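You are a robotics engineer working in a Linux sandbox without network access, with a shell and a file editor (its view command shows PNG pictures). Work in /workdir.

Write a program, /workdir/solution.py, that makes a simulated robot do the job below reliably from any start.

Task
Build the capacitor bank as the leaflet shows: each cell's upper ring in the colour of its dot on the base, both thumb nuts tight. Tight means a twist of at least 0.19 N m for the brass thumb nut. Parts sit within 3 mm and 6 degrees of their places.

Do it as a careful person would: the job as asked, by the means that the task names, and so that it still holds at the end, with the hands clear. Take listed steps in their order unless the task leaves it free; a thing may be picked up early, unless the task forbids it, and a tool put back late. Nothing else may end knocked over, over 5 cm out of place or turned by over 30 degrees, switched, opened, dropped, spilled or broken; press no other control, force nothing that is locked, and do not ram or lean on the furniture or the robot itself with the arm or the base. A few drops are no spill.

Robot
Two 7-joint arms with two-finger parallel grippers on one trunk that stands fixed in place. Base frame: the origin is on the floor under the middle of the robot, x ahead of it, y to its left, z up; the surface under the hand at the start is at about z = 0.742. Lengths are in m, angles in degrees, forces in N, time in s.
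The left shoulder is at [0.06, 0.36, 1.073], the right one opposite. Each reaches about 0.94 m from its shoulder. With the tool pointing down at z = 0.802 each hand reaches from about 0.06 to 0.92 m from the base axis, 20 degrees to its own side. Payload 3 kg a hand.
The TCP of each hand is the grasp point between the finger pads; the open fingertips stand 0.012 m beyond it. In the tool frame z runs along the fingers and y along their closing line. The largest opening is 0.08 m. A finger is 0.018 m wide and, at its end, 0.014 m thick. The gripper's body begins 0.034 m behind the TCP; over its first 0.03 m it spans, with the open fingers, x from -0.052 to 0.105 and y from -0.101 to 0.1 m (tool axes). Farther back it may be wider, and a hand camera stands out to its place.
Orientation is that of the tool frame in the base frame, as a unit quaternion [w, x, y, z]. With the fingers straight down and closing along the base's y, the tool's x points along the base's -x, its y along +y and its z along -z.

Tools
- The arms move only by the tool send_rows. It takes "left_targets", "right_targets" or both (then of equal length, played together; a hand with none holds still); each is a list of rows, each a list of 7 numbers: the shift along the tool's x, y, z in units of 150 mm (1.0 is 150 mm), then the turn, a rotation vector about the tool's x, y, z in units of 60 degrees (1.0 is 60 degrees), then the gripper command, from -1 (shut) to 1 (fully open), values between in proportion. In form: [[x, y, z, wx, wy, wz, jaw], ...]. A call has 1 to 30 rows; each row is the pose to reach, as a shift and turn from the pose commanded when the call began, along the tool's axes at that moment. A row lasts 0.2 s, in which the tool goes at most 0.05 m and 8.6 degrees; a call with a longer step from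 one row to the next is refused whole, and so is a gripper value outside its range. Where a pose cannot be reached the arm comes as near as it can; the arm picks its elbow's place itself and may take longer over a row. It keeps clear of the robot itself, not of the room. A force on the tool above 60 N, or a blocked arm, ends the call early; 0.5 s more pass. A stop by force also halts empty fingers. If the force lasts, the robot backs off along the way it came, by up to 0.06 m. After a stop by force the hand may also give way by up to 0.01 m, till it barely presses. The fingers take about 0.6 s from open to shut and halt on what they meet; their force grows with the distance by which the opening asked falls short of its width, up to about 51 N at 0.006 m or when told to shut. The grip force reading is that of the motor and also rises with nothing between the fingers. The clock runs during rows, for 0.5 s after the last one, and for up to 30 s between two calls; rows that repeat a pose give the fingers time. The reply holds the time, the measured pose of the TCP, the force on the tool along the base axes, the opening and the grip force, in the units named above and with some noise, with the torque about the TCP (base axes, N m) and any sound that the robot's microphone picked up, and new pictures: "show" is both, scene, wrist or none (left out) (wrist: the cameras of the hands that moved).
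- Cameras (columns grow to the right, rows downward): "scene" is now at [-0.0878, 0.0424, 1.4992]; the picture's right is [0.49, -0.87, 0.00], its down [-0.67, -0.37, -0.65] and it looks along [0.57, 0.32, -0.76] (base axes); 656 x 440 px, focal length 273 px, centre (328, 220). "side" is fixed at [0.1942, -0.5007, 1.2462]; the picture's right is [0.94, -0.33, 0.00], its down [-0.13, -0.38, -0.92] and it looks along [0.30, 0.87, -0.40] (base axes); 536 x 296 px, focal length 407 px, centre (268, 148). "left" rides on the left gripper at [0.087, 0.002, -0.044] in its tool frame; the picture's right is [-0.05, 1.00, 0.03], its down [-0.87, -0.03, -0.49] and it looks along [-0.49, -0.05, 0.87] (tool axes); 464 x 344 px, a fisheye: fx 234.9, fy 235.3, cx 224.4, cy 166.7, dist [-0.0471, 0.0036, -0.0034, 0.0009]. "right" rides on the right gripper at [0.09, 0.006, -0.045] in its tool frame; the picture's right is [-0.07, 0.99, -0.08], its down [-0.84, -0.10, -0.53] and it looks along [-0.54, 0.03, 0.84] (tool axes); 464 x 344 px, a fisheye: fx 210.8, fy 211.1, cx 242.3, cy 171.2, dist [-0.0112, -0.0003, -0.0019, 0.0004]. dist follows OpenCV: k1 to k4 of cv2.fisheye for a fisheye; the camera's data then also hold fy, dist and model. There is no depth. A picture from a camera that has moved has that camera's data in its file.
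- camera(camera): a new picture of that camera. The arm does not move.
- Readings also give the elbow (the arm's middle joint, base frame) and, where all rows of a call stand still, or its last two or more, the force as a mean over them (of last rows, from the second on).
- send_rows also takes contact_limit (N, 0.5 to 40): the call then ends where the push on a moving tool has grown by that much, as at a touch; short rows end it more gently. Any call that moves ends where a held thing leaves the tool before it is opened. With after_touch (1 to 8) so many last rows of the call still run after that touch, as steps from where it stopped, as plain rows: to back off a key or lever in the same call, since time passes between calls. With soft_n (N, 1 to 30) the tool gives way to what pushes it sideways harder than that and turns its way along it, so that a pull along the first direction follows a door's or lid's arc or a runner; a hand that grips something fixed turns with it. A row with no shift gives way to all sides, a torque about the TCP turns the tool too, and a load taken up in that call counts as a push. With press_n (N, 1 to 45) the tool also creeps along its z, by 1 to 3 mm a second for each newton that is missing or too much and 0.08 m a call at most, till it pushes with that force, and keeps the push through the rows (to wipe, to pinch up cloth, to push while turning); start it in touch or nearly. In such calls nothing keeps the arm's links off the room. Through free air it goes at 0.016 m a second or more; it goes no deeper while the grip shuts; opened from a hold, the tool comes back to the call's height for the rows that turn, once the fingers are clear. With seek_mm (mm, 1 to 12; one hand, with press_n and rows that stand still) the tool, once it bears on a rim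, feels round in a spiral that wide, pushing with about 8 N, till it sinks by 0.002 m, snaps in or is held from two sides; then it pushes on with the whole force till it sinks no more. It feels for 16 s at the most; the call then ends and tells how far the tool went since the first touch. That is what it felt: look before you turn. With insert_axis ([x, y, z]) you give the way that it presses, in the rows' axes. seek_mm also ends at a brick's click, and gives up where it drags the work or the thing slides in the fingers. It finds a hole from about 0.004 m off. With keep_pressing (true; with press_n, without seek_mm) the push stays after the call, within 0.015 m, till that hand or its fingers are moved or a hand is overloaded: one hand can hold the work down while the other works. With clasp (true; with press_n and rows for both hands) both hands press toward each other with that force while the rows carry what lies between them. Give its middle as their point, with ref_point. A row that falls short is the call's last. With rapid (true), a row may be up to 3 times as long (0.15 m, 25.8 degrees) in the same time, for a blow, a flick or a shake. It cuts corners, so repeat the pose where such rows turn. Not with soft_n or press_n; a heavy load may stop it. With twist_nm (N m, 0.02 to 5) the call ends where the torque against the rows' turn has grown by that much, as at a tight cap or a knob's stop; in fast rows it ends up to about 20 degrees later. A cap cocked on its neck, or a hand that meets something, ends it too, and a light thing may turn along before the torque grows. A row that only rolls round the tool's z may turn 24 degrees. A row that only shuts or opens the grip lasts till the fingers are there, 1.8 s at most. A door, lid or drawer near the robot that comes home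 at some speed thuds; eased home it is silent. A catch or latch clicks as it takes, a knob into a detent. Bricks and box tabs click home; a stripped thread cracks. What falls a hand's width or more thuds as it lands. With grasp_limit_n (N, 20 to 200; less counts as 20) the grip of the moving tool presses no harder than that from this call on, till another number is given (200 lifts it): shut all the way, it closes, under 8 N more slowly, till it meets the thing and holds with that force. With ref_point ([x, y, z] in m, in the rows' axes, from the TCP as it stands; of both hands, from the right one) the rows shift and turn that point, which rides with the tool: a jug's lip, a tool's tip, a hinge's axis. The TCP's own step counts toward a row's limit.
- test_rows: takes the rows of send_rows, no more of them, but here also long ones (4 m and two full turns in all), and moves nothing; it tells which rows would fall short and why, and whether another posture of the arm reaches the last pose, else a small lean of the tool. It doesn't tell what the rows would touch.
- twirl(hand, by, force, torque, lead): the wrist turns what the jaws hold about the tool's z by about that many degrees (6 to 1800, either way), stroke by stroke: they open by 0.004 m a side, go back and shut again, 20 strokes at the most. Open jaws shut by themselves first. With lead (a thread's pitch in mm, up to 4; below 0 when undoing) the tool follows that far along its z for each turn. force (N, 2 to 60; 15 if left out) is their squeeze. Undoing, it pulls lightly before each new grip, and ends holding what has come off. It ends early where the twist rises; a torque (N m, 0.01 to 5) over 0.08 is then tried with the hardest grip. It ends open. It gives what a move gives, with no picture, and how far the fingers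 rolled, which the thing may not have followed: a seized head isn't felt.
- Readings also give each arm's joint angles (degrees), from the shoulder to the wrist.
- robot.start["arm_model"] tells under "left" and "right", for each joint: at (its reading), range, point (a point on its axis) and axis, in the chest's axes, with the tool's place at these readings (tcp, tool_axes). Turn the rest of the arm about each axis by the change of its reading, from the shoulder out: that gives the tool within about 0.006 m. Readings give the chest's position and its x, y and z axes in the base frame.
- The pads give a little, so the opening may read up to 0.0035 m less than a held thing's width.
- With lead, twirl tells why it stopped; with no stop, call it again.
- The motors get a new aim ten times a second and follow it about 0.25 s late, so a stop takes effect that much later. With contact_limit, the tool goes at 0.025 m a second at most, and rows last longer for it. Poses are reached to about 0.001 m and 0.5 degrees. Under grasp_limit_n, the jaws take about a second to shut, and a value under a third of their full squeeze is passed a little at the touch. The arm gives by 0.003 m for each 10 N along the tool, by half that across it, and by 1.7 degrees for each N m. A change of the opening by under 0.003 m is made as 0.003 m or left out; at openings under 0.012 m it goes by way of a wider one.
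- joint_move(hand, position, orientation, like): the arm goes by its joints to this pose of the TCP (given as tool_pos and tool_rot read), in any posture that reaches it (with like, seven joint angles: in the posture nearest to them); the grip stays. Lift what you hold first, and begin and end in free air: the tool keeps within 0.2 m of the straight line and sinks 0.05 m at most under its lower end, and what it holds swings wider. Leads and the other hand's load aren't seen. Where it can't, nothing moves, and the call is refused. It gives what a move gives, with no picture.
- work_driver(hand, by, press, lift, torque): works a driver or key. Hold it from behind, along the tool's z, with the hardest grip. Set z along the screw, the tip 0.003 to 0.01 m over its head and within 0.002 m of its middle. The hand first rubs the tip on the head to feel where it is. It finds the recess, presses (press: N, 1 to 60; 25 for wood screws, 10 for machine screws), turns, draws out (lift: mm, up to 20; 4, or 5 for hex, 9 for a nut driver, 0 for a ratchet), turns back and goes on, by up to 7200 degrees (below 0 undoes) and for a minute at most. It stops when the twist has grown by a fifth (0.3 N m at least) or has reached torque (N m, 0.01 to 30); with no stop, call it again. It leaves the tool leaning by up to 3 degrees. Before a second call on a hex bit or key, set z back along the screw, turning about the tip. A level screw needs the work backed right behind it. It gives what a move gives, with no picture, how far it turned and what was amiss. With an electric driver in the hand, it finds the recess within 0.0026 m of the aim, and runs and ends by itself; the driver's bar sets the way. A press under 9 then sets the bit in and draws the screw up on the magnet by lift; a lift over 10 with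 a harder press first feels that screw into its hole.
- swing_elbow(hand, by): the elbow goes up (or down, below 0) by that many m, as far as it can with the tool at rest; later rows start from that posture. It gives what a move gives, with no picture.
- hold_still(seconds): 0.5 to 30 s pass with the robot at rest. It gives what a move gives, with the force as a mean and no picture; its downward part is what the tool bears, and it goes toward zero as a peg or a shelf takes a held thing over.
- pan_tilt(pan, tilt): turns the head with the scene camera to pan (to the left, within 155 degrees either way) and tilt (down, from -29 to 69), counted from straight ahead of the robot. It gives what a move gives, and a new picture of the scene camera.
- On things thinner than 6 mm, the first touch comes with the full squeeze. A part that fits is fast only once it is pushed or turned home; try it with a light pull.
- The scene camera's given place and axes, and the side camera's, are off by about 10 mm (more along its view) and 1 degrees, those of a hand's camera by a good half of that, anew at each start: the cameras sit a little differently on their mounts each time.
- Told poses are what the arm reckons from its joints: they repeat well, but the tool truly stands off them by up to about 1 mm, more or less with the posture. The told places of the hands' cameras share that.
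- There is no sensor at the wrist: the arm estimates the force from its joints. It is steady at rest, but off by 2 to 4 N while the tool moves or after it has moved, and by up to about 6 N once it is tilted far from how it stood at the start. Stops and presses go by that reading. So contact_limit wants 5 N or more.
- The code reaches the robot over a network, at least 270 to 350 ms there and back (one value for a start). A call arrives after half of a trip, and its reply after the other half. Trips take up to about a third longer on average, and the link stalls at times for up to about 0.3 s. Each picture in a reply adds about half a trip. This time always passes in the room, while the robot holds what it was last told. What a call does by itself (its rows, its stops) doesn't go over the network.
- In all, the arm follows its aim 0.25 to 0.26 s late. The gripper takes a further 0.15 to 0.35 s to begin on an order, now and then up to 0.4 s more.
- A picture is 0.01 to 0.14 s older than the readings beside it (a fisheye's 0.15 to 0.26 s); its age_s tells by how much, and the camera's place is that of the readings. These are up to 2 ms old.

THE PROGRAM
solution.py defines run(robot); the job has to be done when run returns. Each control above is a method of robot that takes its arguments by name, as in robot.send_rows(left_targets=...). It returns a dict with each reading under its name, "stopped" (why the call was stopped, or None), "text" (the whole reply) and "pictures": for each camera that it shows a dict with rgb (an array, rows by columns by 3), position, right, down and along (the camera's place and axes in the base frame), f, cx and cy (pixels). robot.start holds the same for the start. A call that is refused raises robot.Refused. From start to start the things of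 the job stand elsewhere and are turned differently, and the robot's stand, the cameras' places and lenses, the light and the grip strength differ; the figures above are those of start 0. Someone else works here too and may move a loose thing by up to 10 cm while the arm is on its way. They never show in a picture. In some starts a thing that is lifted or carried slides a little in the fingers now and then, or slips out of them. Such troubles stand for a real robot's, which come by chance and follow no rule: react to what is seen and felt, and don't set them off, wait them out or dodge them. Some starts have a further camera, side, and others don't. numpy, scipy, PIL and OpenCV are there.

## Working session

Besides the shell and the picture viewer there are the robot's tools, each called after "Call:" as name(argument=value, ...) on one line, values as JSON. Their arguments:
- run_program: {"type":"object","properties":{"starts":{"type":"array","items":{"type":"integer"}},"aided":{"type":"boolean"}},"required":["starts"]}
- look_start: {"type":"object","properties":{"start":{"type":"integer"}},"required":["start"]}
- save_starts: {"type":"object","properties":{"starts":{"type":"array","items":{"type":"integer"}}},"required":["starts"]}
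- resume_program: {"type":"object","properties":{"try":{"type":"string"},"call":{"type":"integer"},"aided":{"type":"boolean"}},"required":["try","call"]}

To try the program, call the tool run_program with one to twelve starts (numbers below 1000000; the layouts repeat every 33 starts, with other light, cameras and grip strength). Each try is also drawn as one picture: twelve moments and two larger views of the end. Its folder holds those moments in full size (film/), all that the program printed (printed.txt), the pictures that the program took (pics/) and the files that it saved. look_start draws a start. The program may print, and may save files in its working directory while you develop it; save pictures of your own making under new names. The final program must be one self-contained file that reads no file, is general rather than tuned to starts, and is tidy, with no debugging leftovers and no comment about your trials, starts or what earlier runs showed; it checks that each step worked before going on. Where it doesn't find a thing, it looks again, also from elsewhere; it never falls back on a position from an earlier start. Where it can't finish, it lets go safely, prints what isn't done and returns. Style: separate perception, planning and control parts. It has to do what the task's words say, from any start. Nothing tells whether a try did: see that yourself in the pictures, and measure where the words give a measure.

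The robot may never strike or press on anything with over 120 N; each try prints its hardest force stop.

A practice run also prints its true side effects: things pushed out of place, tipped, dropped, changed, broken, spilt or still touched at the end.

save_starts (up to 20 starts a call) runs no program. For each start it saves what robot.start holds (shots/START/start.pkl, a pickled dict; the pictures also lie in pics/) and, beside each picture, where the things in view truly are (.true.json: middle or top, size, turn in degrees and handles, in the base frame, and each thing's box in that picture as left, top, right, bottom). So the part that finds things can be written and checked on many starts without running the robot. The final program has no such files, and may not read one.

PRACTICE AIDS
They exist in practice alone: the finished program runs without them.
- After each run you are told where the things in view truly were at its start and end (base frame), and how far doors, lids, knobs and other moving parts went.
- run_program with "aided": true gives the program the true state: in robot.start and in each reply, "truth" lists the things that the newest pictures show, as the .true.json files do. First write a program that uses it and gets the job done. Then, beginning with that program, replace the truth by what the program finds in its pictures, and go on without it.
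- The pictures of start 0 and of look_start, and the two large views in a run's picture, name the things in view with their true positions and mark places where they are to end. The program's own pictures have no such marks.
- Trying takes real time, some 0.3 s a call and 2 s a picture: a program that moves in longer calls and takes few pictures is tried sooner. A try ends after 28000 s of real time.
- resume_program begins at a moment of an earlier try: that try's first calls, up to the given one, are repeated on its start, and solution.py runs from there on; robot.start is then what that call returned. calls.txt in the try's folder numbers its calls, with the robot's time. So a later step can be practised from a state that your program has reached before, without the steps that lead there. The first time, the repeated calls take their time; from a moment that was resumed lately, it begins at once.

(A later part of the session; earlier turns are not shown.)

```bash
cd /workdir && cat src/e_find.py
```

```text
# ======================================================================================
# Perception: finding things
# ======================================================================================

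# How a part may rest: the tilt of its z and the height of its middle (mm).
STANCES = {"link": [(0, 3)], "frame": [(0, 4.5)], "bar": [(0, 4)], "cell": [(90, 17.5), (0, 39), (180, 39)],
           "red post": [(0, 11), (108, 7.7)], "black post": [(0, 11), (108, 7.7)], "nut": [(0, 6.5), (180, 6.5), (90, 13)]}
MAIN_PAINT = {"link": "copper", "frame": "dark", "bar": "white", "cell": "blue",
              "red post": "brass", "black post": "brass", "nut": "brass"}
GROUNDS = np.array([0, 14.5, 7, 22]) * MM  # the bench, the base or the board's rails, a flat part, the tray
DRAGS = lattice(*[[0, -7 * MM, 7 * MM]] * 2, [0]).reshape(-1, 3)  # how the work may have shifted the loose base
SURE = 0.22


@dataclass
class Area:
    """A rectangle on the bench top: ranges of x and y in a level frame."""
    frame: np.ndarray
    x: tuple
    y: tuple

    def grid(self, step, heights=(0.0,)):
        return carry(self.frame, lattice(np.arange(*self.x, step), np.arange(*self.y, step), heights))

    def holds(self, points):
        x, y, _ = np.moveaxis(carry(inverse(self.frame), points), -1, 0)
        return (self.x[0] < x) & (x < self.x[1]) & (self.y[0] < y) & (y < self.y[1])


def best_views(views, point, count, screens=()):
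    """The nearest views that look down on a point."""
    good = [v for v in views if angle_between(v.place - point, Z) < 66 and v.shows(point, screens)]
    return sorted(good, key=lambda v: length(v.place - point))[:count]


def likeness(shape, frames, views, screens=(), swapped=False):
    """For each of a stack of poses, how well the colours there agree with each of the shape's paints (0 to 1)."""
    spots, paints = shape.painted_spots
    if swapped:
        paints = np.array([PAINTS.index({"red": "black", "black": "red"}.get(paint, paint)) for paint in PAINTS])[paints]
    points, normals = carry(frames, spots[:, 0]), spots[:, 1] @ frames[:, :3, :3].transpose(0, 2, 1)
    groups, agreed, total = np.equal.outer(paints, np.unique(paints)).astype(float), 0, 1e-6
    for view in views:
        looks, seen = view.paint_at(points, paints)
        weight = np.maximum((unit(view.place - points) * normals).sum(-1), 0) * (view.shows(points, screens) if screens else seen)
        agreed, total = agreed + (looks * weight) @ groups, total + weight @ groups
    return np.average(np.sqrt(agreed / total), -1, np.minimum(total, 8)) ** 2 if views else np.zeros(len(frames))


def colour_seeds(views, area, paint, solids, count):
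    """Places in space that have this paint in the views that show them, the clearest first."""
    points = area.grid(5 * MM, np.array([6, 13, 20, 28, 37, 47, 58, 70, 84, 98, 112]) * MM)
    total, weights, witnesses = 0, 2.0, 0
    for view in views:
        looks, seen = view.paint_at(points, PAINTS.index(paint))
        weight = seen / ((points - view.place) ** 2).sum(-1)
        total, weights, witnesses = total + looks * weight, weights + weight, witnesses + seen
    score = total / weights * (witnesses > 1)
    likely = score > 0.1
    score[likely] *= np.min([solid.distance(points[likely]) for solid in solids], axis=0) > 3 * MM
    return points[tuple(peaks(ndimage.gaussian_filter(score, (1.4, 1.4, 0.6)), (7, 7, 9), 0.2, count).T)]


def search_colours(shape, seed, tilt, lowest, views):
    """The pose near a seed, at this tilt and with its middle not under the lowest, whose colours agree best."""
    rng, reach = np.random.default_rng(1), length(shape.spots[:, 0], axis=1).max()
    spread = np.array([0.25 * reach, 0.25 * reach, 0.2 * reach, 25])
    trials = np.c_[seed + rng.normal(size=(250, 3)) * spread[:3], rng.uniform(0, 360, 250)]
    for _ in range(6):
        trials[:, 2] = np.maximum(trials[:, 2], lowest)
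        frames = pose(trials[:, :3], turn(Z, trials[:, 3]) @ turn(X, tilt))
        scores = likeness(shape, frames, views)
        best, spread = np.argsort(-scores)[:8], spread * 0.65
        trials = np.repeat(trials[best], 8, axis=0) + rng.normal(size=(64, 4)) * spread
    return scores[best[0]], frames[best[0]]


def guess_by_colour(kind, shape, views, area, solids):
    guesses = []
    for seed in colour_seeds(views, area, MAIN_PAINT[kind], solids, 14):
        near = best_views(views, seed, 4, solids)
        found = [search_colours(shape, seed, tilt, area.frame[2, 3] + height * shape.unit, near) for tilt, height in STANCES[kind]]
        guesses += [guess for score, guess in found if score > max(0.2, 0.6 * max(other for other, _ in found))]
    return guesses


def guess_by_outline(shape, paint, views, area, ground, yaws, count, step=2 * MM):
    """Level poses, standing so high over the bench, in which the edges and the paint of a flat top show best."""
    rim, face = shape.top
    points = area.grid(step, [ground + face[0, 2] - shape.spots[:, 0, 2].min()])[:, :, 0]
    edges, painted, weights = 0, 0, 2.0
    for view in views:
        colours, (looks, seen) = np.log(view.colours(points) + 10), view.paint_at(points, PAINTS.index(paint))
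        slope = cv2.Sobel(colours, -1, 0, 1) + 1j * cv2.Sobel(colours, -1, 1, 0)
        weight = seen / ((points - view.place) ** 2).sum(-1)
        edges = edges + weight * (slope ** 2).sum(-1) / ((abs(slope) ** 2).sum(-1) + 0.6)
        painted, weights = painted + weight * looks, weights + weight
    size = [fft.next_fast_len(n + 40) for n in edges.shape]
    edges, painted = (fft.fft2((image / weights).astype(np.complex64), size) for image in (edges, painted))

    def mean_under(spectrum, offsets, values):
        stencil = np.zeros_like(spectrum)
        np.add.at(stencil, tuple((np.rint(offsets[:, :2] / step).astype(int) % size).T), values)
        return fft.ifft2(spectrum * fft.fft2(stencil).conj()).real[:len(points), :points.shape[1]] / len(offsets)

    rotations = turn(Z, yaws)
    scores = [mean_under(edges, rim[:, 0] @ rotation.T, -(rim[:, 1] @ rotation.T @ [1, 1j, 0]) ** 2)
              * np.sqrt(abs(mean_under(painted, face @ rotation.T, 1)) + 0.03) for rotation in rotations]
    best = np.argmax(scores, 0)
    return [pose(points[i, j] - face[0, 2] * Z, area.frame[:3, :3] @ rotations[best[i, j]])
            for i, j in peaks(np.max(scores, 0), 7, 0.06, count)]


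def settled(kind, shape, frame, bench):
    """The pose set exactly into its stance, and onto the bench, where it is nearly so."""
    axis = frame[:3, 2]
    for tilt, height in STANCES[kind]:
        if abs(angle_between(axis, Z) - tilt) < (1.5 if kind in BEAMS else 5):
            frame = pose(frame[:3, 3], turn(unit(np.cross(Z, axis)), tilt - angle_between(axis, Z)) @ frame[:3, :3])
            if frame[2, 3] < bench + (height + 2.5 * (height < 30)) * shape.unit:  # in the tray a cell stands a little higher
                frame[2, 3] = bench + height * shape.unit
    return frame


def sureness_of(shape, frame, support, views, screens):
    """From edges and colours; nil if the colours would agree better with red and black swapped."""
    screens = list(screens) + [solid.moved(frame) for solid in shape.solids]
    agreed, swapped = (likeness(shape, frame[None], views, screens, swap)[0] for swap in (False, True))
    return support ** 2 * np.sqrt(agreed) * (agreed > swapped - 1e-6)


def judge(kind, shape, guess, views, screens, bench):
    """Refines a guess in several views. Returns how sure it is that the part is there, and its pose."""
    frame, _ = fit(shape, guess, views, LEVEL * [1, 1, 8, 1, 1, 1], (6, 4, 3, 2) if kind == "cell" else (3, 2), screens)
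    frame, support = fit(shape, settled(kind, shape, frame, bench), views, LEVEL, (2, 2), screens)
    if 0.4 < support < 0.8:
        tilted, more = fit(shape, frame, views, FREE, (4, 3, 3, 2, 2), screens)
        if more > support + 0.1:
            frame, support = tilted, more - 0.05
    if kind == "cell" and not sureness_of(shape, frame, support, views, screens):
        frame = frame @ pose(rotation=turn(X, 180))
    return sureness_of(shape, frame, support, views, screens), settled(kind, shape, frame, bench)


def near_solids(solids, point, reach):
    return [solid for solid in solids if solid.distance(point) < reach]


def find_parts(kind, shape, views, area, solids, hints, thorough):
    """Candidates (sureness, pose) for parts of a kind; unless thorough, only as such parts are laid out."""
    guesses, found = list(hints), []
    if kind != "cell":
        yaws = {"frame": np.arange(-90, 90, 1.5), "bar": np.arange(-90, 90, 1.5), "link": np.arange(-90, 90, 6)}.get(kind, [0])
        for ground in GROUNDS if thorough else GROUNDS[:2 if kind == "link" else 1]:
            guesses += guess_by_outline(shape, MAIN_PAINT[kind], views, area, ground, yaws, 4 + COUNTS[kind])
    if kind == "cell" or (thorough and kind not in BEAMS):
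        guesses += guess_by_colour(kind, shape, views, area, solids)
    for guess in guesses:
        screens = near_solids(solids, guess[:3, 3], 0.1 + max(SIZES[kind]) * MM / 2)
        near = best_views(views, guess[:3, 3], 5, screens)
        if len(near) > 1 and likeness(shape, guess[None], near)[0] > 0.15:
            found.append(judge(kind, shape, guess, near, screens, area.frame[2, 3]))
    return found


def find_plate(shape, views, area, yaws):
    """The pose of a large dark plate that lies on the bench, or None."""
    guesses = guess_by_outline(shape, "dark", views, area, 0, yaws, 4, 3 * MM)
    fits = [fit(shape, guess, views, LEVEL, (6, 4, 3, 2)) for guess in guesses]
    frame, support = max(fits, key=lambda result: result[1], default=(None, 0))
    return frame if support > 0.35 else None


def print_agreement(views, frame, x_range, y_range):
    """How well the views agree on fine detail, for each point of a grid on the x-y plane of a frame."""
    total, squares, count = 0, 1e-3, 0
    for view in views:
        points, colours = level_map(view, frame, x_range, y_range, 4 * MM)
        grey = np.log(colours.mean(-1) + 10)
        seen = view.paint_at(points, 0)[1]
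        detail = np.clip(cv2.GaussianBlur(grey, (0, 0), 0.8) - cv2.GaussianBlur(grey, (0, 0), 3), -0.1, 0.1) * seen
        total, squares, count = total + detail, squares + detail ** 2, count + seen
    return (total ** 2 - squares) / (count * (count - 1) + 2)


def find_leaflet(views, mat):
    """The leaflet on its stand behind the mat, as a solid, or None: the plane in which the views agree on its print."""
    def plane(values):
        return mat @ pose(values[0] * Y, turn(Z, values[1]) @ turn(X, LEAFLET_LEAN))

    def agreement(values):
        return print_agreement(views, plane(values), (-0.26, 0.24), (0.02, 0.24)).mean()

    best = max(lattice(np.arange(0.08, 0.3, 0.012), np.arange(-20, 21, 5)).reshape(-1, 2), key=agreement)
    for share in (0.5, 0.3, 0.15):
        best = max(best + share * lattice([-0.012, 0, 0.012], [-5, 0, 5]).reshape(-1, 2), key=agreement)
    columns = print_agreement(views, plane(best), (-0.4, 0.4), (0.05, 0.26)).mean(1)
    printed, _ = ndimage.label(ndimage.binary_closing(columns > 0.3 * np.percentile(columns, 80), np.ones(9)))
    span = -0.4 + 4 * MM * np.flatnonzero(printed == np.argmax(np.bincount(printed, printed > 0)))
    half_width = np.ptp(span) / 2 + 8 * MM
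    if not 0.12 < half_width < 0.3:
        return None
    return Solid(plane(best) @ pose([span.mean(), 0.72 * half_width, -0.08]), (half_width, 0.72 * half_width, 0.08))


# ======================================================================================
# Perception: what is known of the bench
# ======================================================================================

@dataclass(eq=False)
class Part:
    kind: str
    frame: np.ndarray
    built_in: bool = False


class Scene:
    """The base, the fixtures round it, and the parts where they were last seen."""

    def __init__(self, base, scale):
        self.begin(base, scale)

    def begin(self, base, scale):
        """Knows of nothing but the base, and is wary of where the fixtures may be."""
        self.base, self.scale, self.unit = base, scale, scale * MM
        self.shapes, self.base_shape = kit_shapes(scale), base_shape(scale)
        self.mat = base @ pose(-BASE_HEIGHT * self.unit * Z)
        self.bench = self.mat[2, 3]
        self.area = Area(self.mat, (-0.55, 0.55), (-0.35, 0.3))
        self.parts, self.hints = [], []  # hints: places into which a part may have dropped
        self.fixtures = {"bench": self.block((-1, -0.35, -0.05), (1.5, 1, 0)),
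                         "wall": self.block((-1, -1, -1), (-0.3, 1, 2)),
                         "tray": self.block((-0.4, -0.2, 0), (-0.17, 0.2, 0.09)),
                         "instruments": self.block((0.38, -0.05, 0), (1.5, 1, 0.15)),
                         "leaflet": Solid(self.mat @ pose(0.06 * Y, turn(X, LEAFLET_LEAN)) @ pose(-0.2 * Z), (0.35, 0.38, 0.2))}

    def block(self, low, high):
        return Solid(self.mat @ pose(np.add(low, high) / 2), np.subtract(high, low) / 2)

    def around(self, point, reach):
        x, y, _ = carry(inverse(self.mat), point)
        return Area(self.mat, (x - reach, x + reach), (y - reach, y + reach))

    def solids_of(self, part):
        return [solid.moved(part.frame) for solid in self.shapes[part.kind].solids]

    def solids(self, without=None):
        return (list(self.fixtures.values()) + [solid.moved(self.base) for solid in self.base_shape.solids]
                + [solid for part in self.parts if part is not without for solid in self.solids_of(part)])

    def loose(self, kind):
        return [part for part in self.parts if part.kind == kind and not part.built_in]

    def is_on_bank(self, part):
        return (abs(carry(inverse(self.base), part.frame[:3, 3])[:2]) < self.base_shape.solids[0].half[:2]).all()

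    def missing(self):
        return [kind for kind, count in COUNTS.items() if sum(part.kind == kind for part in self.parts) < count]

    def find_fixtures(self, views):
        """Replaces the first wary guesses of the fixtures by what the views show. Tells whether all were found."""
        mat = find_plate(mat_shape(), views, self.area, np.arange(-30, 30, 0.5))
        if mat is None:
            return False
        self.mat = pose([*mat[:2, 3], self.bench], turn(Z, heading(mat[:3, 0])))
        self.area = Area(self.mat, (-0.45, 0.52), (-0.23, 0.42))
        self.fixtures.update({name: self.block(*corners) for name, corners in FURNITURE.items()})
        leaflet = find_leaflet(views, self.mat)
        self.fixtures["leaflet"] = leaflet or self.fixtures["leaflet"]
        return self.find_tray(views, self.area) and leaflet is not None

    def find_tray(self, views, area):
        shape = tray_shape(self.scale)
        tray = find_plate(shape, views, area, np.arange(0, 180, 2))
        if tray is not None:
            self.fixtures["tray"] = shape.solids[0].moved(tray)
        return tray is not None

    def tray_places(self):
        """The poses of cells that stand in the tray's holes, either way up."""
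        tray, height = self.fixtures["tray"], self.bench + CELL_IN_TRAY * self.unit
        return [pose([*carry(tray.frame, [x, y, 0])[:2], height], turn(X, tilt)) for x, y, _ in tray.holes for tilt in (0, 180)]

    def add_board(self):
        """The links' board lies under their row."""
        links = np.array([part.frame[:3, 3] for part in self.parts if part.kind == "link"])
        links = links[links[:, 2] > self.bench + 8 * MM]
        if len(links) > 1:
            along = np.linalg.svd(links - links.mean(0))[2][0]
            middle = links.mean(0) - (3 * self.unit + 0.01) * Z
            self.fixtures["board"] = Solid(pose(middle, turn(Z, heading(along))), (0.135, 0.02, 0.01))
            self.fixtures["board's foot"] = Solid(pose(middle - 7 * MM * Z, turn(Z, heading(along))), (0.14, 0.05, 0.01))

    def find_missing(self, views, area, thorough=False):
        """Adds the parts that are not known yet and show in the area."""
        for group in (["frame", "bar"], ["cell"], ["link"], ["nut", "red post", "black post"]):
            found = []
            for kind in [kind for kind in group if kind in self.missing()]:
                hints = [hint.frame for hint in self.hints if hint.kind == kind] + self.tray_places() * (kind == "cell")
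                found += [(sureness, Part(kind, frame))
                          for sureness, frame in find_parts(kind, self.shapes[kind], views, area, self.solids(), hints, thorough)]
            for sureness, part in sorted(found, key=lambda candidate: -candidate[0]):
                if sureness > SURE and part.kind in self.missing() and self.has_room(part):
                    self.parts.append(part)

    def has_room(self, part):
        """Whether a part could be there, on the bench and without sharing its place with another."""
        for other in self.parts:
            rise = other.frame[2, 3] - part.frame[2, 3]
            if other is not part and abs(rise) < 0.025 and (other.kind == part.kind or other.kind not in BEAMS):
                inside = carry(part.frame, 0.6 * self.shapes[part.kind].spots[:, 0]) + rise * Z
                if np.mean(np.min([solid.distance(inside) for solid in self.solids_of(other)], 0) < 0) > 0.25:
                    return False
        return self.fixtures["bench"].distance(np.r_[part.frame[:2, 3], self.bench - 0.01]) < 0

    def screens(self, frame, without=None, reach=0.3):
        return near_solids(self.solids(without), frame[:3, 3], reach)

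    def see_part(self, part, guess, views, spread, reaches):
        """How sure it is that the part is near a guess, and its pose there."""
        shape, screens = self.shapes[part.kind], self.screens(guess, part)
        frame, support = fit(shape, guess, views, spread, reaches, screens)
        trace("see", part.kind, shape, guess, frame, views, screens, support, sureness_of(shape, frame, support, views, screens))
        return sureness_of(shape, frame, support, views, screens), frame

    def see_resting(self, part, views):
        """The pose of a part near where it was last seen, or None if the last view doesn't show it there.

        Only views from two places tell its height.
        """
        frame, turns = part.frame, part.kind in PLATES or abs(part.frame[2, 2]) < 0.9
        spread = np.array([5 * MM, 5 * MM, 0.1 * MM, 0.05, 0.05, 5 if turns else 0.01])
        if len(views) > 1:
            ray = views[0].place - frame[:3, 3]
            guesses = [shifted(frame, rise * MM * ray / ray[2]) for rise in (0, -3, 3, -6, 6)]
            _, frame = max((self.see_part(part, guess, views, spread * [1, 1, 10, 1, 1, 1], FINE) for guess in guesses), key=first)
            frame = settled(part.kind, self.shapes[part.kind], frame, self.bench)
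        sureness, frame = max((self.see_part(part, frame, views[-1:], spread, reaches) for reaches in (FINE, COARSE)), key=first)
        return frame if sureness > 0.6 * SURE else None

    def see_placed(self, part, place, views):
        """The pose of a part near its place, or None. It is taken to sit flat, unless the views speak against that."""
        flat_sureness, flat = self.see_part(part, place, views, SEATED, FINE)
        free_sureness, free = max((self.see_part(part, guess, views, FREE, FINE) for guess in (part.frame, shifted(place, 4 * MM * Z))), key=first)
        if max(flat_sureness, free_sureness) < 0.8 * SURE:
            return None
        return flat if flat_sureness > 0.72 * free_sureness else free

    def see_nut(self, nut, seat, view):
        """The pose of a nut on the rod over its seat, or None."""
        sureness, frame = max((self.see_part(nut, shifted(seat, rise * MM * Z), [view], UPRIGHT, (3, 2, 2)) for rise in (0, 2, 4, 6)), key=first)
        return frame if sureness > SURE else None

    def bank(self):
        """The base with all that is built on it, as one shape."""
        shape = Shape().join(self.base_shape, np.eye(4))
        for part in self.parts:
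            if part.built_in:
                shape.join(self.shapes[part.kind], inverse(self.base) @ part.frame)
        return shape

    def see_bank(self, views):
        """Brings the bank to where the views show it, and the views into line with it. Returns those that show it."""
        bank, seen = self.bank(), []
        screens = [solid for part in self.parts if not part.built_in for solid in self.solids_of(part)]
        for view in views:
            guesses = [shifted(self.base, drag) for drag in DRAGS]
            frame, support = best_fit(bank, guesses, [view], DRIFT, COARSE, screens, pose(view.tool[:3, 3]), enough=0.55)
            trace("base", "base", bank, self.base, frame, [view], screens, support, 0)
            if support > (0.35 if is_near(frame, self.base, 2 * MM) else 0.5):
                seen.append((view, frame))
        if seen:
            self.move_base(np.mean([frame for _, frame in seen], axis=0))
        for view, frame in seen:
            view.drift = self.base @ inverse(frame) @ view.drift
        return [view for view, _ in seen]

    def find_bank(self, views):
        """Finds the bank, also if it has been moved a long way. Returns the views that show it."""
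        for view in views:
            found = find_base(view, self.base[:3, 3], 0.28)
            if found and abs(found[1] / self.scale - 1) < 0.03 and not is_near(found[0], self.base, 3 * MM):
                self.move_base(found[0])
        return self.see_bank(views)

    def move_base(self, frame):
        """The base can only slide on the bench; it takes along what is built on it."""
        frame = pose([*frame[:2, 3], self.base[2, 3]], turn(Z, heading(frame[:3, 0])))
        for part in self.parts:
            if part.built_in:
                part.frame = frame @ inverse(self.base) @ part.frame
        self.base = frame

    def see_held(self, part, held, slack, view):
        """The pose of a part in the tool's frame, or None. It is taken to lie as it did, unless the view speaks against that.

        Between the pads it can only slide and swivel, and twist by the slack of a grip that is askew.
        """
        if part.kind in POSTS:  # too little of a post shows past the fingers
            return held
        shape, tool, screens = self.shapes[part.kind], view.tool, self.screens(view.tool, part, 0.12)
        frame, support = fit(shape, tool @ held, [view], GRIPPED, (3, 2, 2), screens, tool)
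        trace("kept", part.kind, shape, tool @ held, frame, [view], screens, support, 0)
        if support < 0.78:
            spread = np.array([3 * MM, (0.3 + 0.1 * slack) * MM, 3 * MM, 0.3 + slack, 6, 0.3 + slack])
            slides = lattice([-6 * MM, 0, 6 * MM], [0], [-4 * MM, 0, 4 * MM, 8 * MM], [0], [-16, -8, 0, 8, 16], [0]).reshape(-1, 6)
            guesses = np.array([nudged(tool @ held, slide, tool) for slide in slides])
            guesses = [tool @ held, *guesses[np.argsort(-likeness(shape, guesses, [view]))[:12 * (support < 0.55)]]]
            slid, more = best_fit(shape, guesses, [view], spread, (20, 14, *COARSE) if slack > 3 else COARSE, screens, tool, enough=0.7)
            if more > support + 0.1:
                frame, support = slid, more
        trace("held", part.kind, shape, tool @ held, frame, [view], screens, support, 0)
        return inverse(tool) @ frame if support > 0.45 else None

    def review(self, views, area, carried):
        """Forgets the loose parts that these views should show and don't, and finds what is missing in the area."""
        self.find_bank(views)
        if area.holds(self.fixtures["tray"].frame[:3, 3]):
            self.find_tray(views, self.around(self.fixtures["tray"].frame[:3, 3], 0.24))
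        for part in [part for part in self.parts if not part.built_in and part not in carried and area.holds(part.frame[:3, 3])]:
            screens = self.screens(part.frame, part)
            near = best_views(views, part.frame[:3, 3], 4, screens)
            if len(near) > 1:
                sureness, part.frame = judge(part.kind, self.shapes[part.kind], part.frame, near, screens, self.bench)
                if sureness < SURE:
                    self.parts.remove(part)
        for thorough in (False, True):
            self.find_missing(views, area, thorough)


def trace(*args):
    pass
```

```bash
cd /workdir && cat src/d_fit.py src/c_view.py; sed -n 1,140p src/b_shapes.py
```

```text
# ======================================================================================
# Perception: fitting a shape to the edges in pictures
# ======================================================================================

@dataclass
class Match:
    """A shape's edge samples in one view, with the nearest edges of the picture."""
    points: np.ndarray
    across: np.ndarray
    found: np.ndarray
    trust: np.ndarray
    outline: np.ndarray


def match_edges(view, shape, into_camera, reach, screens):
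    """Looks for the picture's edges up to reach pixels beside those of the shape."""
    edges, outline = shape.facing(inverse(into_camera)[:3, 3])
    seen = view.shows(carry(view.frame @ into_camera, edges[:, 0]), screens)
    edges, outline = edges[seen], outline[seen]
    if len(edges) < 5:
        return None
    pixels = view.eye.project(carry(into_camera, edges[:, 0]))
    along = unit(view.eye.project(carry(into_camera, edges[:, 0] + 0.1 * MM * edges[:, 1])) - pixels)
    across, offsets = along @ [[0, 1], [-1, 0]], np.arange(-reach - 1, reach + 1.1, 0.5)
    lines = pixels[:, None] + offsets[:, None] * across[:, None]
    beside = [sample(view.light, lines + side * along[:, None], cv2.INTER_LANCZOS4) for side in (-0.8, 0.8)]
    light, askew = np.mean(beside, 0), length(beside[1] - beside[0], axis=-1)[:, 2:-2] / 1.6
    slope, colours = length(light[:, 2:] - light[:, :-2], axis=-1), np.maximum(light, 0) ** (1 / GAMMA)
    before, here, after = slope[:, :-2], slope[:, 1:-1], slope[:, 2:]
    offsets = offsets[2:-2] + 0.25 * (after - before) / np.maximum(2 * here - before - after, 1e-6)
    contrast = length(colours[:, 3:-1] - colours[:, 1:-3], axis=-1) / (3 + 0.035 * colours[:, 2:-2].mean(-1))
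    contrast *= ((here >= before) & (here > after)) * ramp(askew / (here + 1e-6), 0.9, 0.4)
    best = np.arange(len(edges)), np.argmax(contrast / (1.5 + contrast) / (1 + 2 * (offsets / reach) ** 2), axis=1)
    found = (pixels * across).sum(1) + np.clip(offsets[best], -reach - 1, reach + 1)
    return Match(edges[:, 0], across, found, contrast[best] ** 3 / (1 + contrast[best] ** 3), outline)


def align(shape, views, into_cameras, spread, reaches, screens=()):
    """Finds the values for which the shape's edges fall on those of the pictures.

    into_cameras maps values to the shape's pose in each camera; the values are expected within about
    spread of zero. Returns them, their covariance, and the share of the outline that is borne out.
    """
    values, covariance, support = np.zeros(len(spread)), np.diag(spread ** 2), 0.0
    for reach in reaches:
        matches = [match_edges(view, shape, frame, reach, screens) for view, frame in zip(views, into_cameras(values))]
        if not any(matches):
            return values, covariance, 0.0

        def misses(trial):
            return np.concatenate([(view.eye.project(carry(frame, match.points)) * match.across).sum(1) - match.found
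                                   for view, frame, match in zip(views, into_cameras(trial), matches) if match])

        trust = np.concatenate([match.trust for match in matches if match])
        worth = np.concatenate([np.where(match.outline, 1.0, 0.6) for match in matches if match])
        miss = left = misses(values)
        slopes = np.stack([misses(values + step) - miss for step in np.diag(spread) * 1e-3], 1) * 1e3
        for tolerance in (0.6, 0.4, 0.3, 0.25, 0.25):
            weighted = slopes.T * (2 * trust * worth / (1 + (left / (tolerance * reach)) ** 2) ** 1.5)
            doubt = inverse(weighted @ slopes + np.eye(len(spread)))
            step = -doubt @ (weighted @ miss + values / spread)
            left = miss + slopes @ step
        values, covariance = values + step * spread, doubt * np.outer(spread, spread)
        support = worth @ (trust / (1 + (left / 1.1) ** 6)) / max(worth.sum(), 15)
    return values, covariance, support


def nudged(frame, values, pivot):
    """The frame, shifted along and turned about the axes of a pivot frame by six values."""
    return pivot @ pose(values[:3], turn(values[3:6], 1)) @ inverse(pivot) @ frame


COARSE, FINE = (9, 7, 5, 4, 3, 2, 2), (4, 3, 2, 2)
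LEVEL = np.array([5 * MM, 5 * MM, 0.3 * MM, 0.05, 0.05, 5])
FREE = np.array([5 * MM, 5 * MM, 3 * MM, 5, 5, 5])
SEATED = np.array([MM, MM, 0.03 * MM, 0.02, 0.02, 1])
UPRIGHT = np.array([0.1 * MM, 0.1 * MM, 2 * MM, 0.2, 0.2, 0.01])
GRIPPED = np.array([0.08 * MM, 0.2 * MM, 0.08 * MM, 0.2, 0.3, 0.2])
DRIFT = np.array([2 * MM, 2 * MM, 0.5 * MM, 0.05, 0.05, 1.6])


def fit(shape, guess, views, spread=LEVEL, reaches=FINE, screens=(), pivot=None):
    """The shape's pose near a guess, and how well the pictures bear it out (0 to 1)."""
    pivot = pose(guess[:3, 3]) if pivot is None else pivot
    cameras = inverse(np.array([view.frame for view in views]))
    values, _, support = align(shape, views, lambda v: cameras @ nudged(guess, v, pivot), spread, reaches, screens)
    return nudged(guess, values, pivot), support


def best_fit(shape, guesses, *how, enough):
    """Fits from one guess after another till one is borne out well enough. Returns the best pose and its support."""
    best = guesses[0], 0.0
    for guess in guesses:
        best = max(best, fit(shape, guess, *how), key=itemgetter(1))
        if best[1] > enough:
            break
    return best


# ======================================================================================
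# Perception: cameras
# ======================================================================================

GAMMA = 2.2


def ramp(values, start, end):
    return np.clip((values - start) / (end - start), 0, 1)


def sample(image, pixels, method=cv2.INTER_LINEAR):
    flat = np.asarray(pixels, np.float32).reshape(-1, pixels.shape[-2], 2)
    return cv2.remap(image, flat, None, method).reshape(pixels.shape[:-1] + image.shape[2:])


class View:
    """A picture of a hand's fisheye camera, with the place from which it was taken."""

    def __init__(self, picture, eye, opening):
        axes = np.array([picture[k] for k in ("right", "down", "along")], float).T
        self.told = pose(picture["position"], Rotation.from_matrix(axes).as_matrix())
        self.eye, self.opening = eye, opening
        self.drift = np.eye(4)  # by how much the arm misjudges its pose, where the picture tells that
        self.rgb = self.balanced(picture["rgb"].astype(np.float32))
        self.light = cv2.GaussianBlur(self.rgb ** GAMMA, (0, 0), 0.6)

    @staticmethod
    def balanced(rgb):
        """Takes the colour cast out: most of what lies under the camera is grey or white."""
        pixels = rgb[:230:3, 70:-70:3].reshape(-1, 3)
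        pixels = pixels[(pixels.min(1) > 25) & (pixels.max(1) < 245)]
        if len(pixels) < 100:
            return rgb
        tint = np.log(pixels) - np.log(pixels).mean(1, keepdims=True)
        cast = np.median(tint, axis=0)
        for width in (0.2, 0.1):
            cast = np.average(tint, 0, np.exp(-((tint - cast) ** 2).sum(1) / width ** 2) + 1e-9)
        return rgb * np.exp(-cast).astype(np.float32)

    @cached_property
    def paints(self):
        """For each pixel, how much it looks like each of the PAINTS (0 to 255)."""
        hue, depth, value = cv2.split(cv2.cvtColor(self.light ** (1 / GAMMA), cv2.COLOR_RGB2HSV))
        hue, depth = (hue + 60) % 360 - 60, depth * ramp(value, 0, 25)
        value = value / np.median(value[:230, 70:-70])
        glare = 0.35 * ramp(value, 1.3, 1.8) * ramp(hue, 5, 15) * ramp(hue, 80, 65) * ramp(depth, 0.05, 0.12)
        sheen = 0.2 * ramp(value, 2.2, 1.5) * ramp(depth, 0.2, 0.1)
        maps = [ramp(hue, 203, 215) * ramp(hue, 255, 240) * ramp(depth, 0.25, 0.5),
                ramp(hue, -30, -15) * ramp(hue, 20, 12) * ramp(depth, 0.15, 0.45),
                np.maximum(ramp(hue, 10, 17) * ramp(hue, 38, 28) * ramp(depth, 0.4, 0.7), glare),
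                np.maximum(ramp(hue, 26, 35) * ramp(hue, 64, 50) * ramp(depth, 0.15, 0.6), glare),
                np.maximum(ramp(value, 0.95, 0.45) * ramp(depth, 0.75, 0.45), sheen),
                ramp(value, 1.2, 0.4) * ramp(depth, 0.4, 0.2),
                ramp(value, 0.8, 1.5) * ramp(depth, 0.3, 0.15)]
        return (255 * np.dstack(maps)).astype(np.uint8)

    def paint_at(self, points, paint):
        """How much the points look like a paint (an index, or one for each point), and which are in sight."""
        column, row = np.moveaxis(np.clip(np.rint(self.project(points)), 0, self.eye.size - 1).astype(int), -1, 0)
        return self.paints[row, column, paint] / 255, self.eye.free_sight(round(self.opening, 2))[row, column]

    @property
    def frame(self):
        return self.drift @ self.told @ self.eye.correction

    @property
    def place(self):
        return self.frame[:3, 3]

    @property
    def tool(self):
        return self.drift @ self.told @ inverse(self.eye.told_mount)

    def project(self, points):
        return self.eye.project(carry(inverse(self.frame), points))

    def colours(self, points):
        return sample(self.rgb, self.project(points))

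    def shows(self, points, solids=()):
        """Which points lie in the picture and are hidden neither by the hand nor by the solids."""
        seen = self.eye.shows(carry(inverse(self.tool), points), self.opening)
        for solid in solids:
            seen &= ~solid.hides(self.place, points)
        return seen


class Eye:
    """A hand camera's lens and its mount on the tool, which calibrate() corrects."""

    def __init__(self, picture, tool):
        self.focal = np.array([picture["f"], picture["fy"]])
        self.centre = np.array([picture["cx"], picture["cy"]])
        self.bend = np.r_[np.asarray(picture["dist"])[::-1], 1.0]
        self.size = np.array(picture["rgb"].shape[1::-1])
        self.correction = np.eye(4)
        self.told_mount = inverse(tool) @ View(picture, self, MAX_OPENING).told

    @property
    def mount(self):
        return self.told_mount @ self.correction

    def project(self, points):
        radius = np.sqrt(points[..., :1] ** 2 + points[..., 1:2] ** 2) + 1e-12
        angle = np.minimum(np.arctan2(radius, points[..., 2:]), 1.5)
        return points[..., :2] * (angle * np.polyval(self.bend, angle ** 2) / radius) * self.focal + self.centre

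    def rays(self, pixels):
        flat = (np.asarray(pixels, float) - self.centre) / self.focal
        angle = radius = length(flat, axis=-1, keepdims=True) + 1e-12
        for _ in range(8):
            angle = radius / np.polyval(self.bend, angle ** 2)
        return np.concatenate([flat / radius * np.sin(angle), np.cos(angle)], axis=-1)

    def shows(self, points, opening):
        """Which points, given in the tool's frame, can be seen past the palm and the fingers."""
        local = carry(inverse(self.mount), points)
        pixels = self.project(local)
        seen = ((pixels > 4) & (pixels < self.size - 5)).all(-1) & (angle_between(local, Z) < 59)
        for solid in sight_blockers(opening):
            seen &= ~solid.hides(self.mount[:3, 3], points)
        return seen

    @lru_cache(maxsize=None)
    def free_sight(self, opening):
        """Which pixels look past the hand."""
        pixels = lattice(np.arange(0.5, self.size[1], 2), np.arange(0.5, self.size[0], 2))[..., ::-1]
        return np.kron(self.shows(carry(self.mount, self.rays(pixels)), opening), np.ones((2, 2), bool))


def level_map(view, frame, x_range, y_range, step):
    """The picture redrawn on the x-y plane of a frame: the grid's points and their colours."""
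    points = carry(frame, lattice(np.arange(*x_range, step), np.arange(*y_range, step), [0.0])[:, :, 0])
    return points, view.colours(points)


def peaks(score, size, least, count):
    """Indices of the highest local maxima, best first."""
    found = np.argwhere((score == ndimage.maximum_filter(score, size)) & (score > least))
    return found[np.argsort(-score[tuple(found.T)])][:count]


@dataclass
class Solid:
    """A box, or a cylinder about its frame's z, with half sizes along the frame's axes."""
    frame: np.ndarray
    half: tuple
    round: bool = False
    holes: tuple = ()  # (x, y, radius) of bores along z that can be seen through

    def moved(self, frame):
        return Solid(frame @ self.frame, self.half, self.round, self.holes)

    def local(self, points):
        return (points - self.frame[:3, 3]) @ self.frame[:3, :3]

    def distance(self, points):
        local = np.abs(self.local(points))
        if self.round:
            beyond = np.stack([np.hypot(local[..., 0], local[..., 1]) - self.half[0], local[..., 2] - self.half[2]], -1)
        else:
            beyond = local - self.half
        return length(np.maximum(beyond, 0), axis=-1) + np.minimum(beyond.max(-1), 0)

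    def hides(self, eye, points):
        """Which points lie behind this solid as seen from the eye."""
        start, half = self.local(eye), np.maximum(np.array(self.half) - 0.3 * MM, 0)
        way = self.local(points) - start + 1e-12
        a, b = (-half - start) / way, (half - start) / way
        enter, leave = np.minimum(a, b).max(-1), np.minimum(np.maximum(a, b).min(-1), 1)
        if self.round:
            speed = (way[..., :2] ** 2).sum(-1)
            nearest = -(way[..., :2] @ start[:2]) / speed
            chord = np.sqrt(np.maximum(nearest ** 2 - (start[:2] @ start[:2] - half[0] ** 2) / speed, 0))
            enter, leave = np.maximum(enter, nearest - chord), np.minimum(leave, nearest + chord)
        hidden = np.maximum(enter, 0) < leave
        for x, y, radius in self.holes:
            ends = [length(start[:2] + t[..., None] * way[..., :2] - [x, y], axis=-1) for t in (enter, leave)]
            hidden &= np.maximum(*ends) > radius + 0.1 * MM
        return hidden


PAINTS = ["blue", "red", "copper", "brass", "black", "dark", "white"]


class Shape:
    """A thing's surface, sampled for comparison with pictures. It is put together in mm.

    An edge sample holds a point, the edge's direction and the normals of the faces on either side;
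    a marked one shows also where it is no outline. A spot holds a point and its normal, and has a paint.
    """

    def __init__(self, scale=1.0, spacing=2.0):
        self.unit, self.spacing = scale * MM, spacing
        self.solids, self.edges, self.marked = [], np.zeros((0, 4, 3)), np.zeros(0, bool)
        self.spots, self.paints = np.zeros((0, 2, 3)), np.zeros(0, str)

    def steps(self, start, end, coarse=1):
        count = np.clip(round(length(np.subtract(end, start)) / self.spacing / coarse), 1, 40)
        return np.linspace(start, end, 2 * count + 1)[1::2]

    def add_edges(self, points, direction, one_side, other_side, marked=True):
        rows = np.stack(np.broadcast_arrays(points * self.unit, direction, one_side, other_side), -2).reshape(-1, 4, 3)
        self.edges, self.marked = np.r_[self.edges, rows], np.r_[self.marked, np.full(len(rows), marked)]

    def add_spots(self, points, normals, paint):
        rows = np.stack(np.broadcast_arrays(points * self.unit, normals), -2).reshape(-1, 2, 3)
        self.spots, self.paints = np.r_[self.spots, rows], np.r_[self.paints, np.full(len(rows), paint)]

    def spokes(self, radius, coarse=1, least=12):
        angles = np.linspace(0, 2 * np.pi, max(least, round(2 * np.pi * radius / self.spacing / coarse)), endpoint=False)
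        return np.stack([np.cos(angles), np.sin(angles), 0 * angles], -1)

    def turned(self, profile, centre=(0, 0, 0)):
        """Adds a round body: (radius, height, paint of what follows), up its outside and inward on top."""
        corners, paints = np.array([row[:2] for row in profile], float), [row[2] for row in profile]
        normals = unit(np.diff(corners, axis=0) @ [[0, -1], [1, 0]])
        for k, (normal, start, end) in enumerate(zip(normals, corners, corners[1:])):
            if k:
                out, before = self.spokes(start[0]), normals[k - 1]
                self.add_edges(centre + start[0] * out + start[1] * Z, np.cross(Z, out), before[0] * out + before[1] * Z,
                               normal[0] * out + normal[1] * Z, paints[k] != paints[k - 1] or normal @ before < 0.3)
            for radius, height in self.steps(start, end, 2):
                out = self.spokes(radius, 2.5, 8)
                self.add_spots(centre + radius * out + height * Z, normal[0] * out + normal[1] * Z, paints[k])
            if end[1] > start[1]:
                out, radius = self.spokes(0, least=40), min(start[0], end[0])
                sides = [(normal[0] * out + normal[1] * Z) @ turn(Z, angle) for angle in (-4.5, 4.5)]
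                points = np.array([centre + r * out + height * Z for r, height in self.steps(start, end)])
                self.add_edges(points, normal[0] * Z - normal[1] * out, *sides, marked=False)
                self.solids.append(Solid(pose((centre + (start[1] + end[1]) / 2 * Z) * self.unit),
                                         np.array([radius, radius, (end[1] - start[1]) / 2]) * self.unit, True))
        return self

    def plate(self, size, paint, holes=(), chamfer=0.0, centre=(0, 0, 0)):
        """Adds a box with chamfered bores (x, y, radius) along z."""
        half, axes = np.array(size) / 2, np.eye(3)
        for k, one, other in itertools.product(range(3), (-1, 1), (-1, 1)):
            sides = one * axes[k - 1], other * axes[k - 2]
            self.add_edges(centre + self.steps(*[half * (sum(sides) + end * axes[k]) for end in (-1, 1)]), axes[k], *sides,
                           marked=paint != "copper")  # on copper a glint hides the edge
        for k, side in itertools.product(range(3), (-1, 1)):
            points = lattice(*[[side * h] if i == k else self.steps(-h, h, 2) for i, h in enumerate(half)]).reshape(-1, 3)
            for x, y, radius in holes:
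                points = points[length(points[:, :2] - [x, y], axis=1) > radius + chamfer + 0.5]
            self.add_spots(centre + points, side * axes[k], paint)
        for (x, y, radius), side in itertools.product(holes, (-1, 1)):
            out, mouth = self.spokes(radius, least=30), np.add(centre, [x, y, side * half[2]])
            slope = unit(side * Z - out)
            self.add_edges(mouth + (radius + chamfer) * out, np.cross(Z, out), side * Z, slope)
            self.add_edges(mouth + radius * out - side * chamfer * Z, np.cross(Z, out), slope, -out, False)
        self.solids.append(Solid(pose(np.array(centre) * self.unit), half * self.unit, False, np.array(holes) * self.unit))
        return self

    def join(self, other, frame):
        """Adds another shape's edges and solids at a pose."""
        edges = other.edges @ frame[:3, :3].T
        edges[:, 0] += frame[:3, 3]
        self.edges, self.marked = np.r_[self.edges, edges], np.r_[self.marked, other.marked]
        self.solids += [solid.moved(frame) for solid in other.solids]
        return self

    @cached_property
    def painted_spots(self):
        """Some spots of each paint, and the index of that paint."""
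        order = np.random.default_rng(0).permutation(len(self.spots))
        chosen = [(i, k) for k, paint in enumerate(PAINTS) for i in order[self.paints[order] == paint][:60]]
        return self.spots[[i for i, _ in chosen]], np.array([k for _, k in chosen])

    @cached_property
    def balls(self):
        """Points of the surface as balls without a radius, for clearance."""
        points = self.edges[:, 0]
        points = points[np.unique(np.rint(points / (5 * MM)), axis=0, return_index=True)[1]]
        return np.c_[points, np.zeros(len(points))]

    @cached_property
    def top(self):
        """The edge samples and the spots' points of the widest face that looks up."""
        face = self.spots[self.spots[:, 1, 2] > 0.99, 0]
        height = face[np.argmax(length(face[:, :2], axis=1)), 2]
        return self.edges[abs(self.edges[:, 0, 2] - height) < 1e-6], face[abs(face[:, 2] - height) < 1e-6]
```

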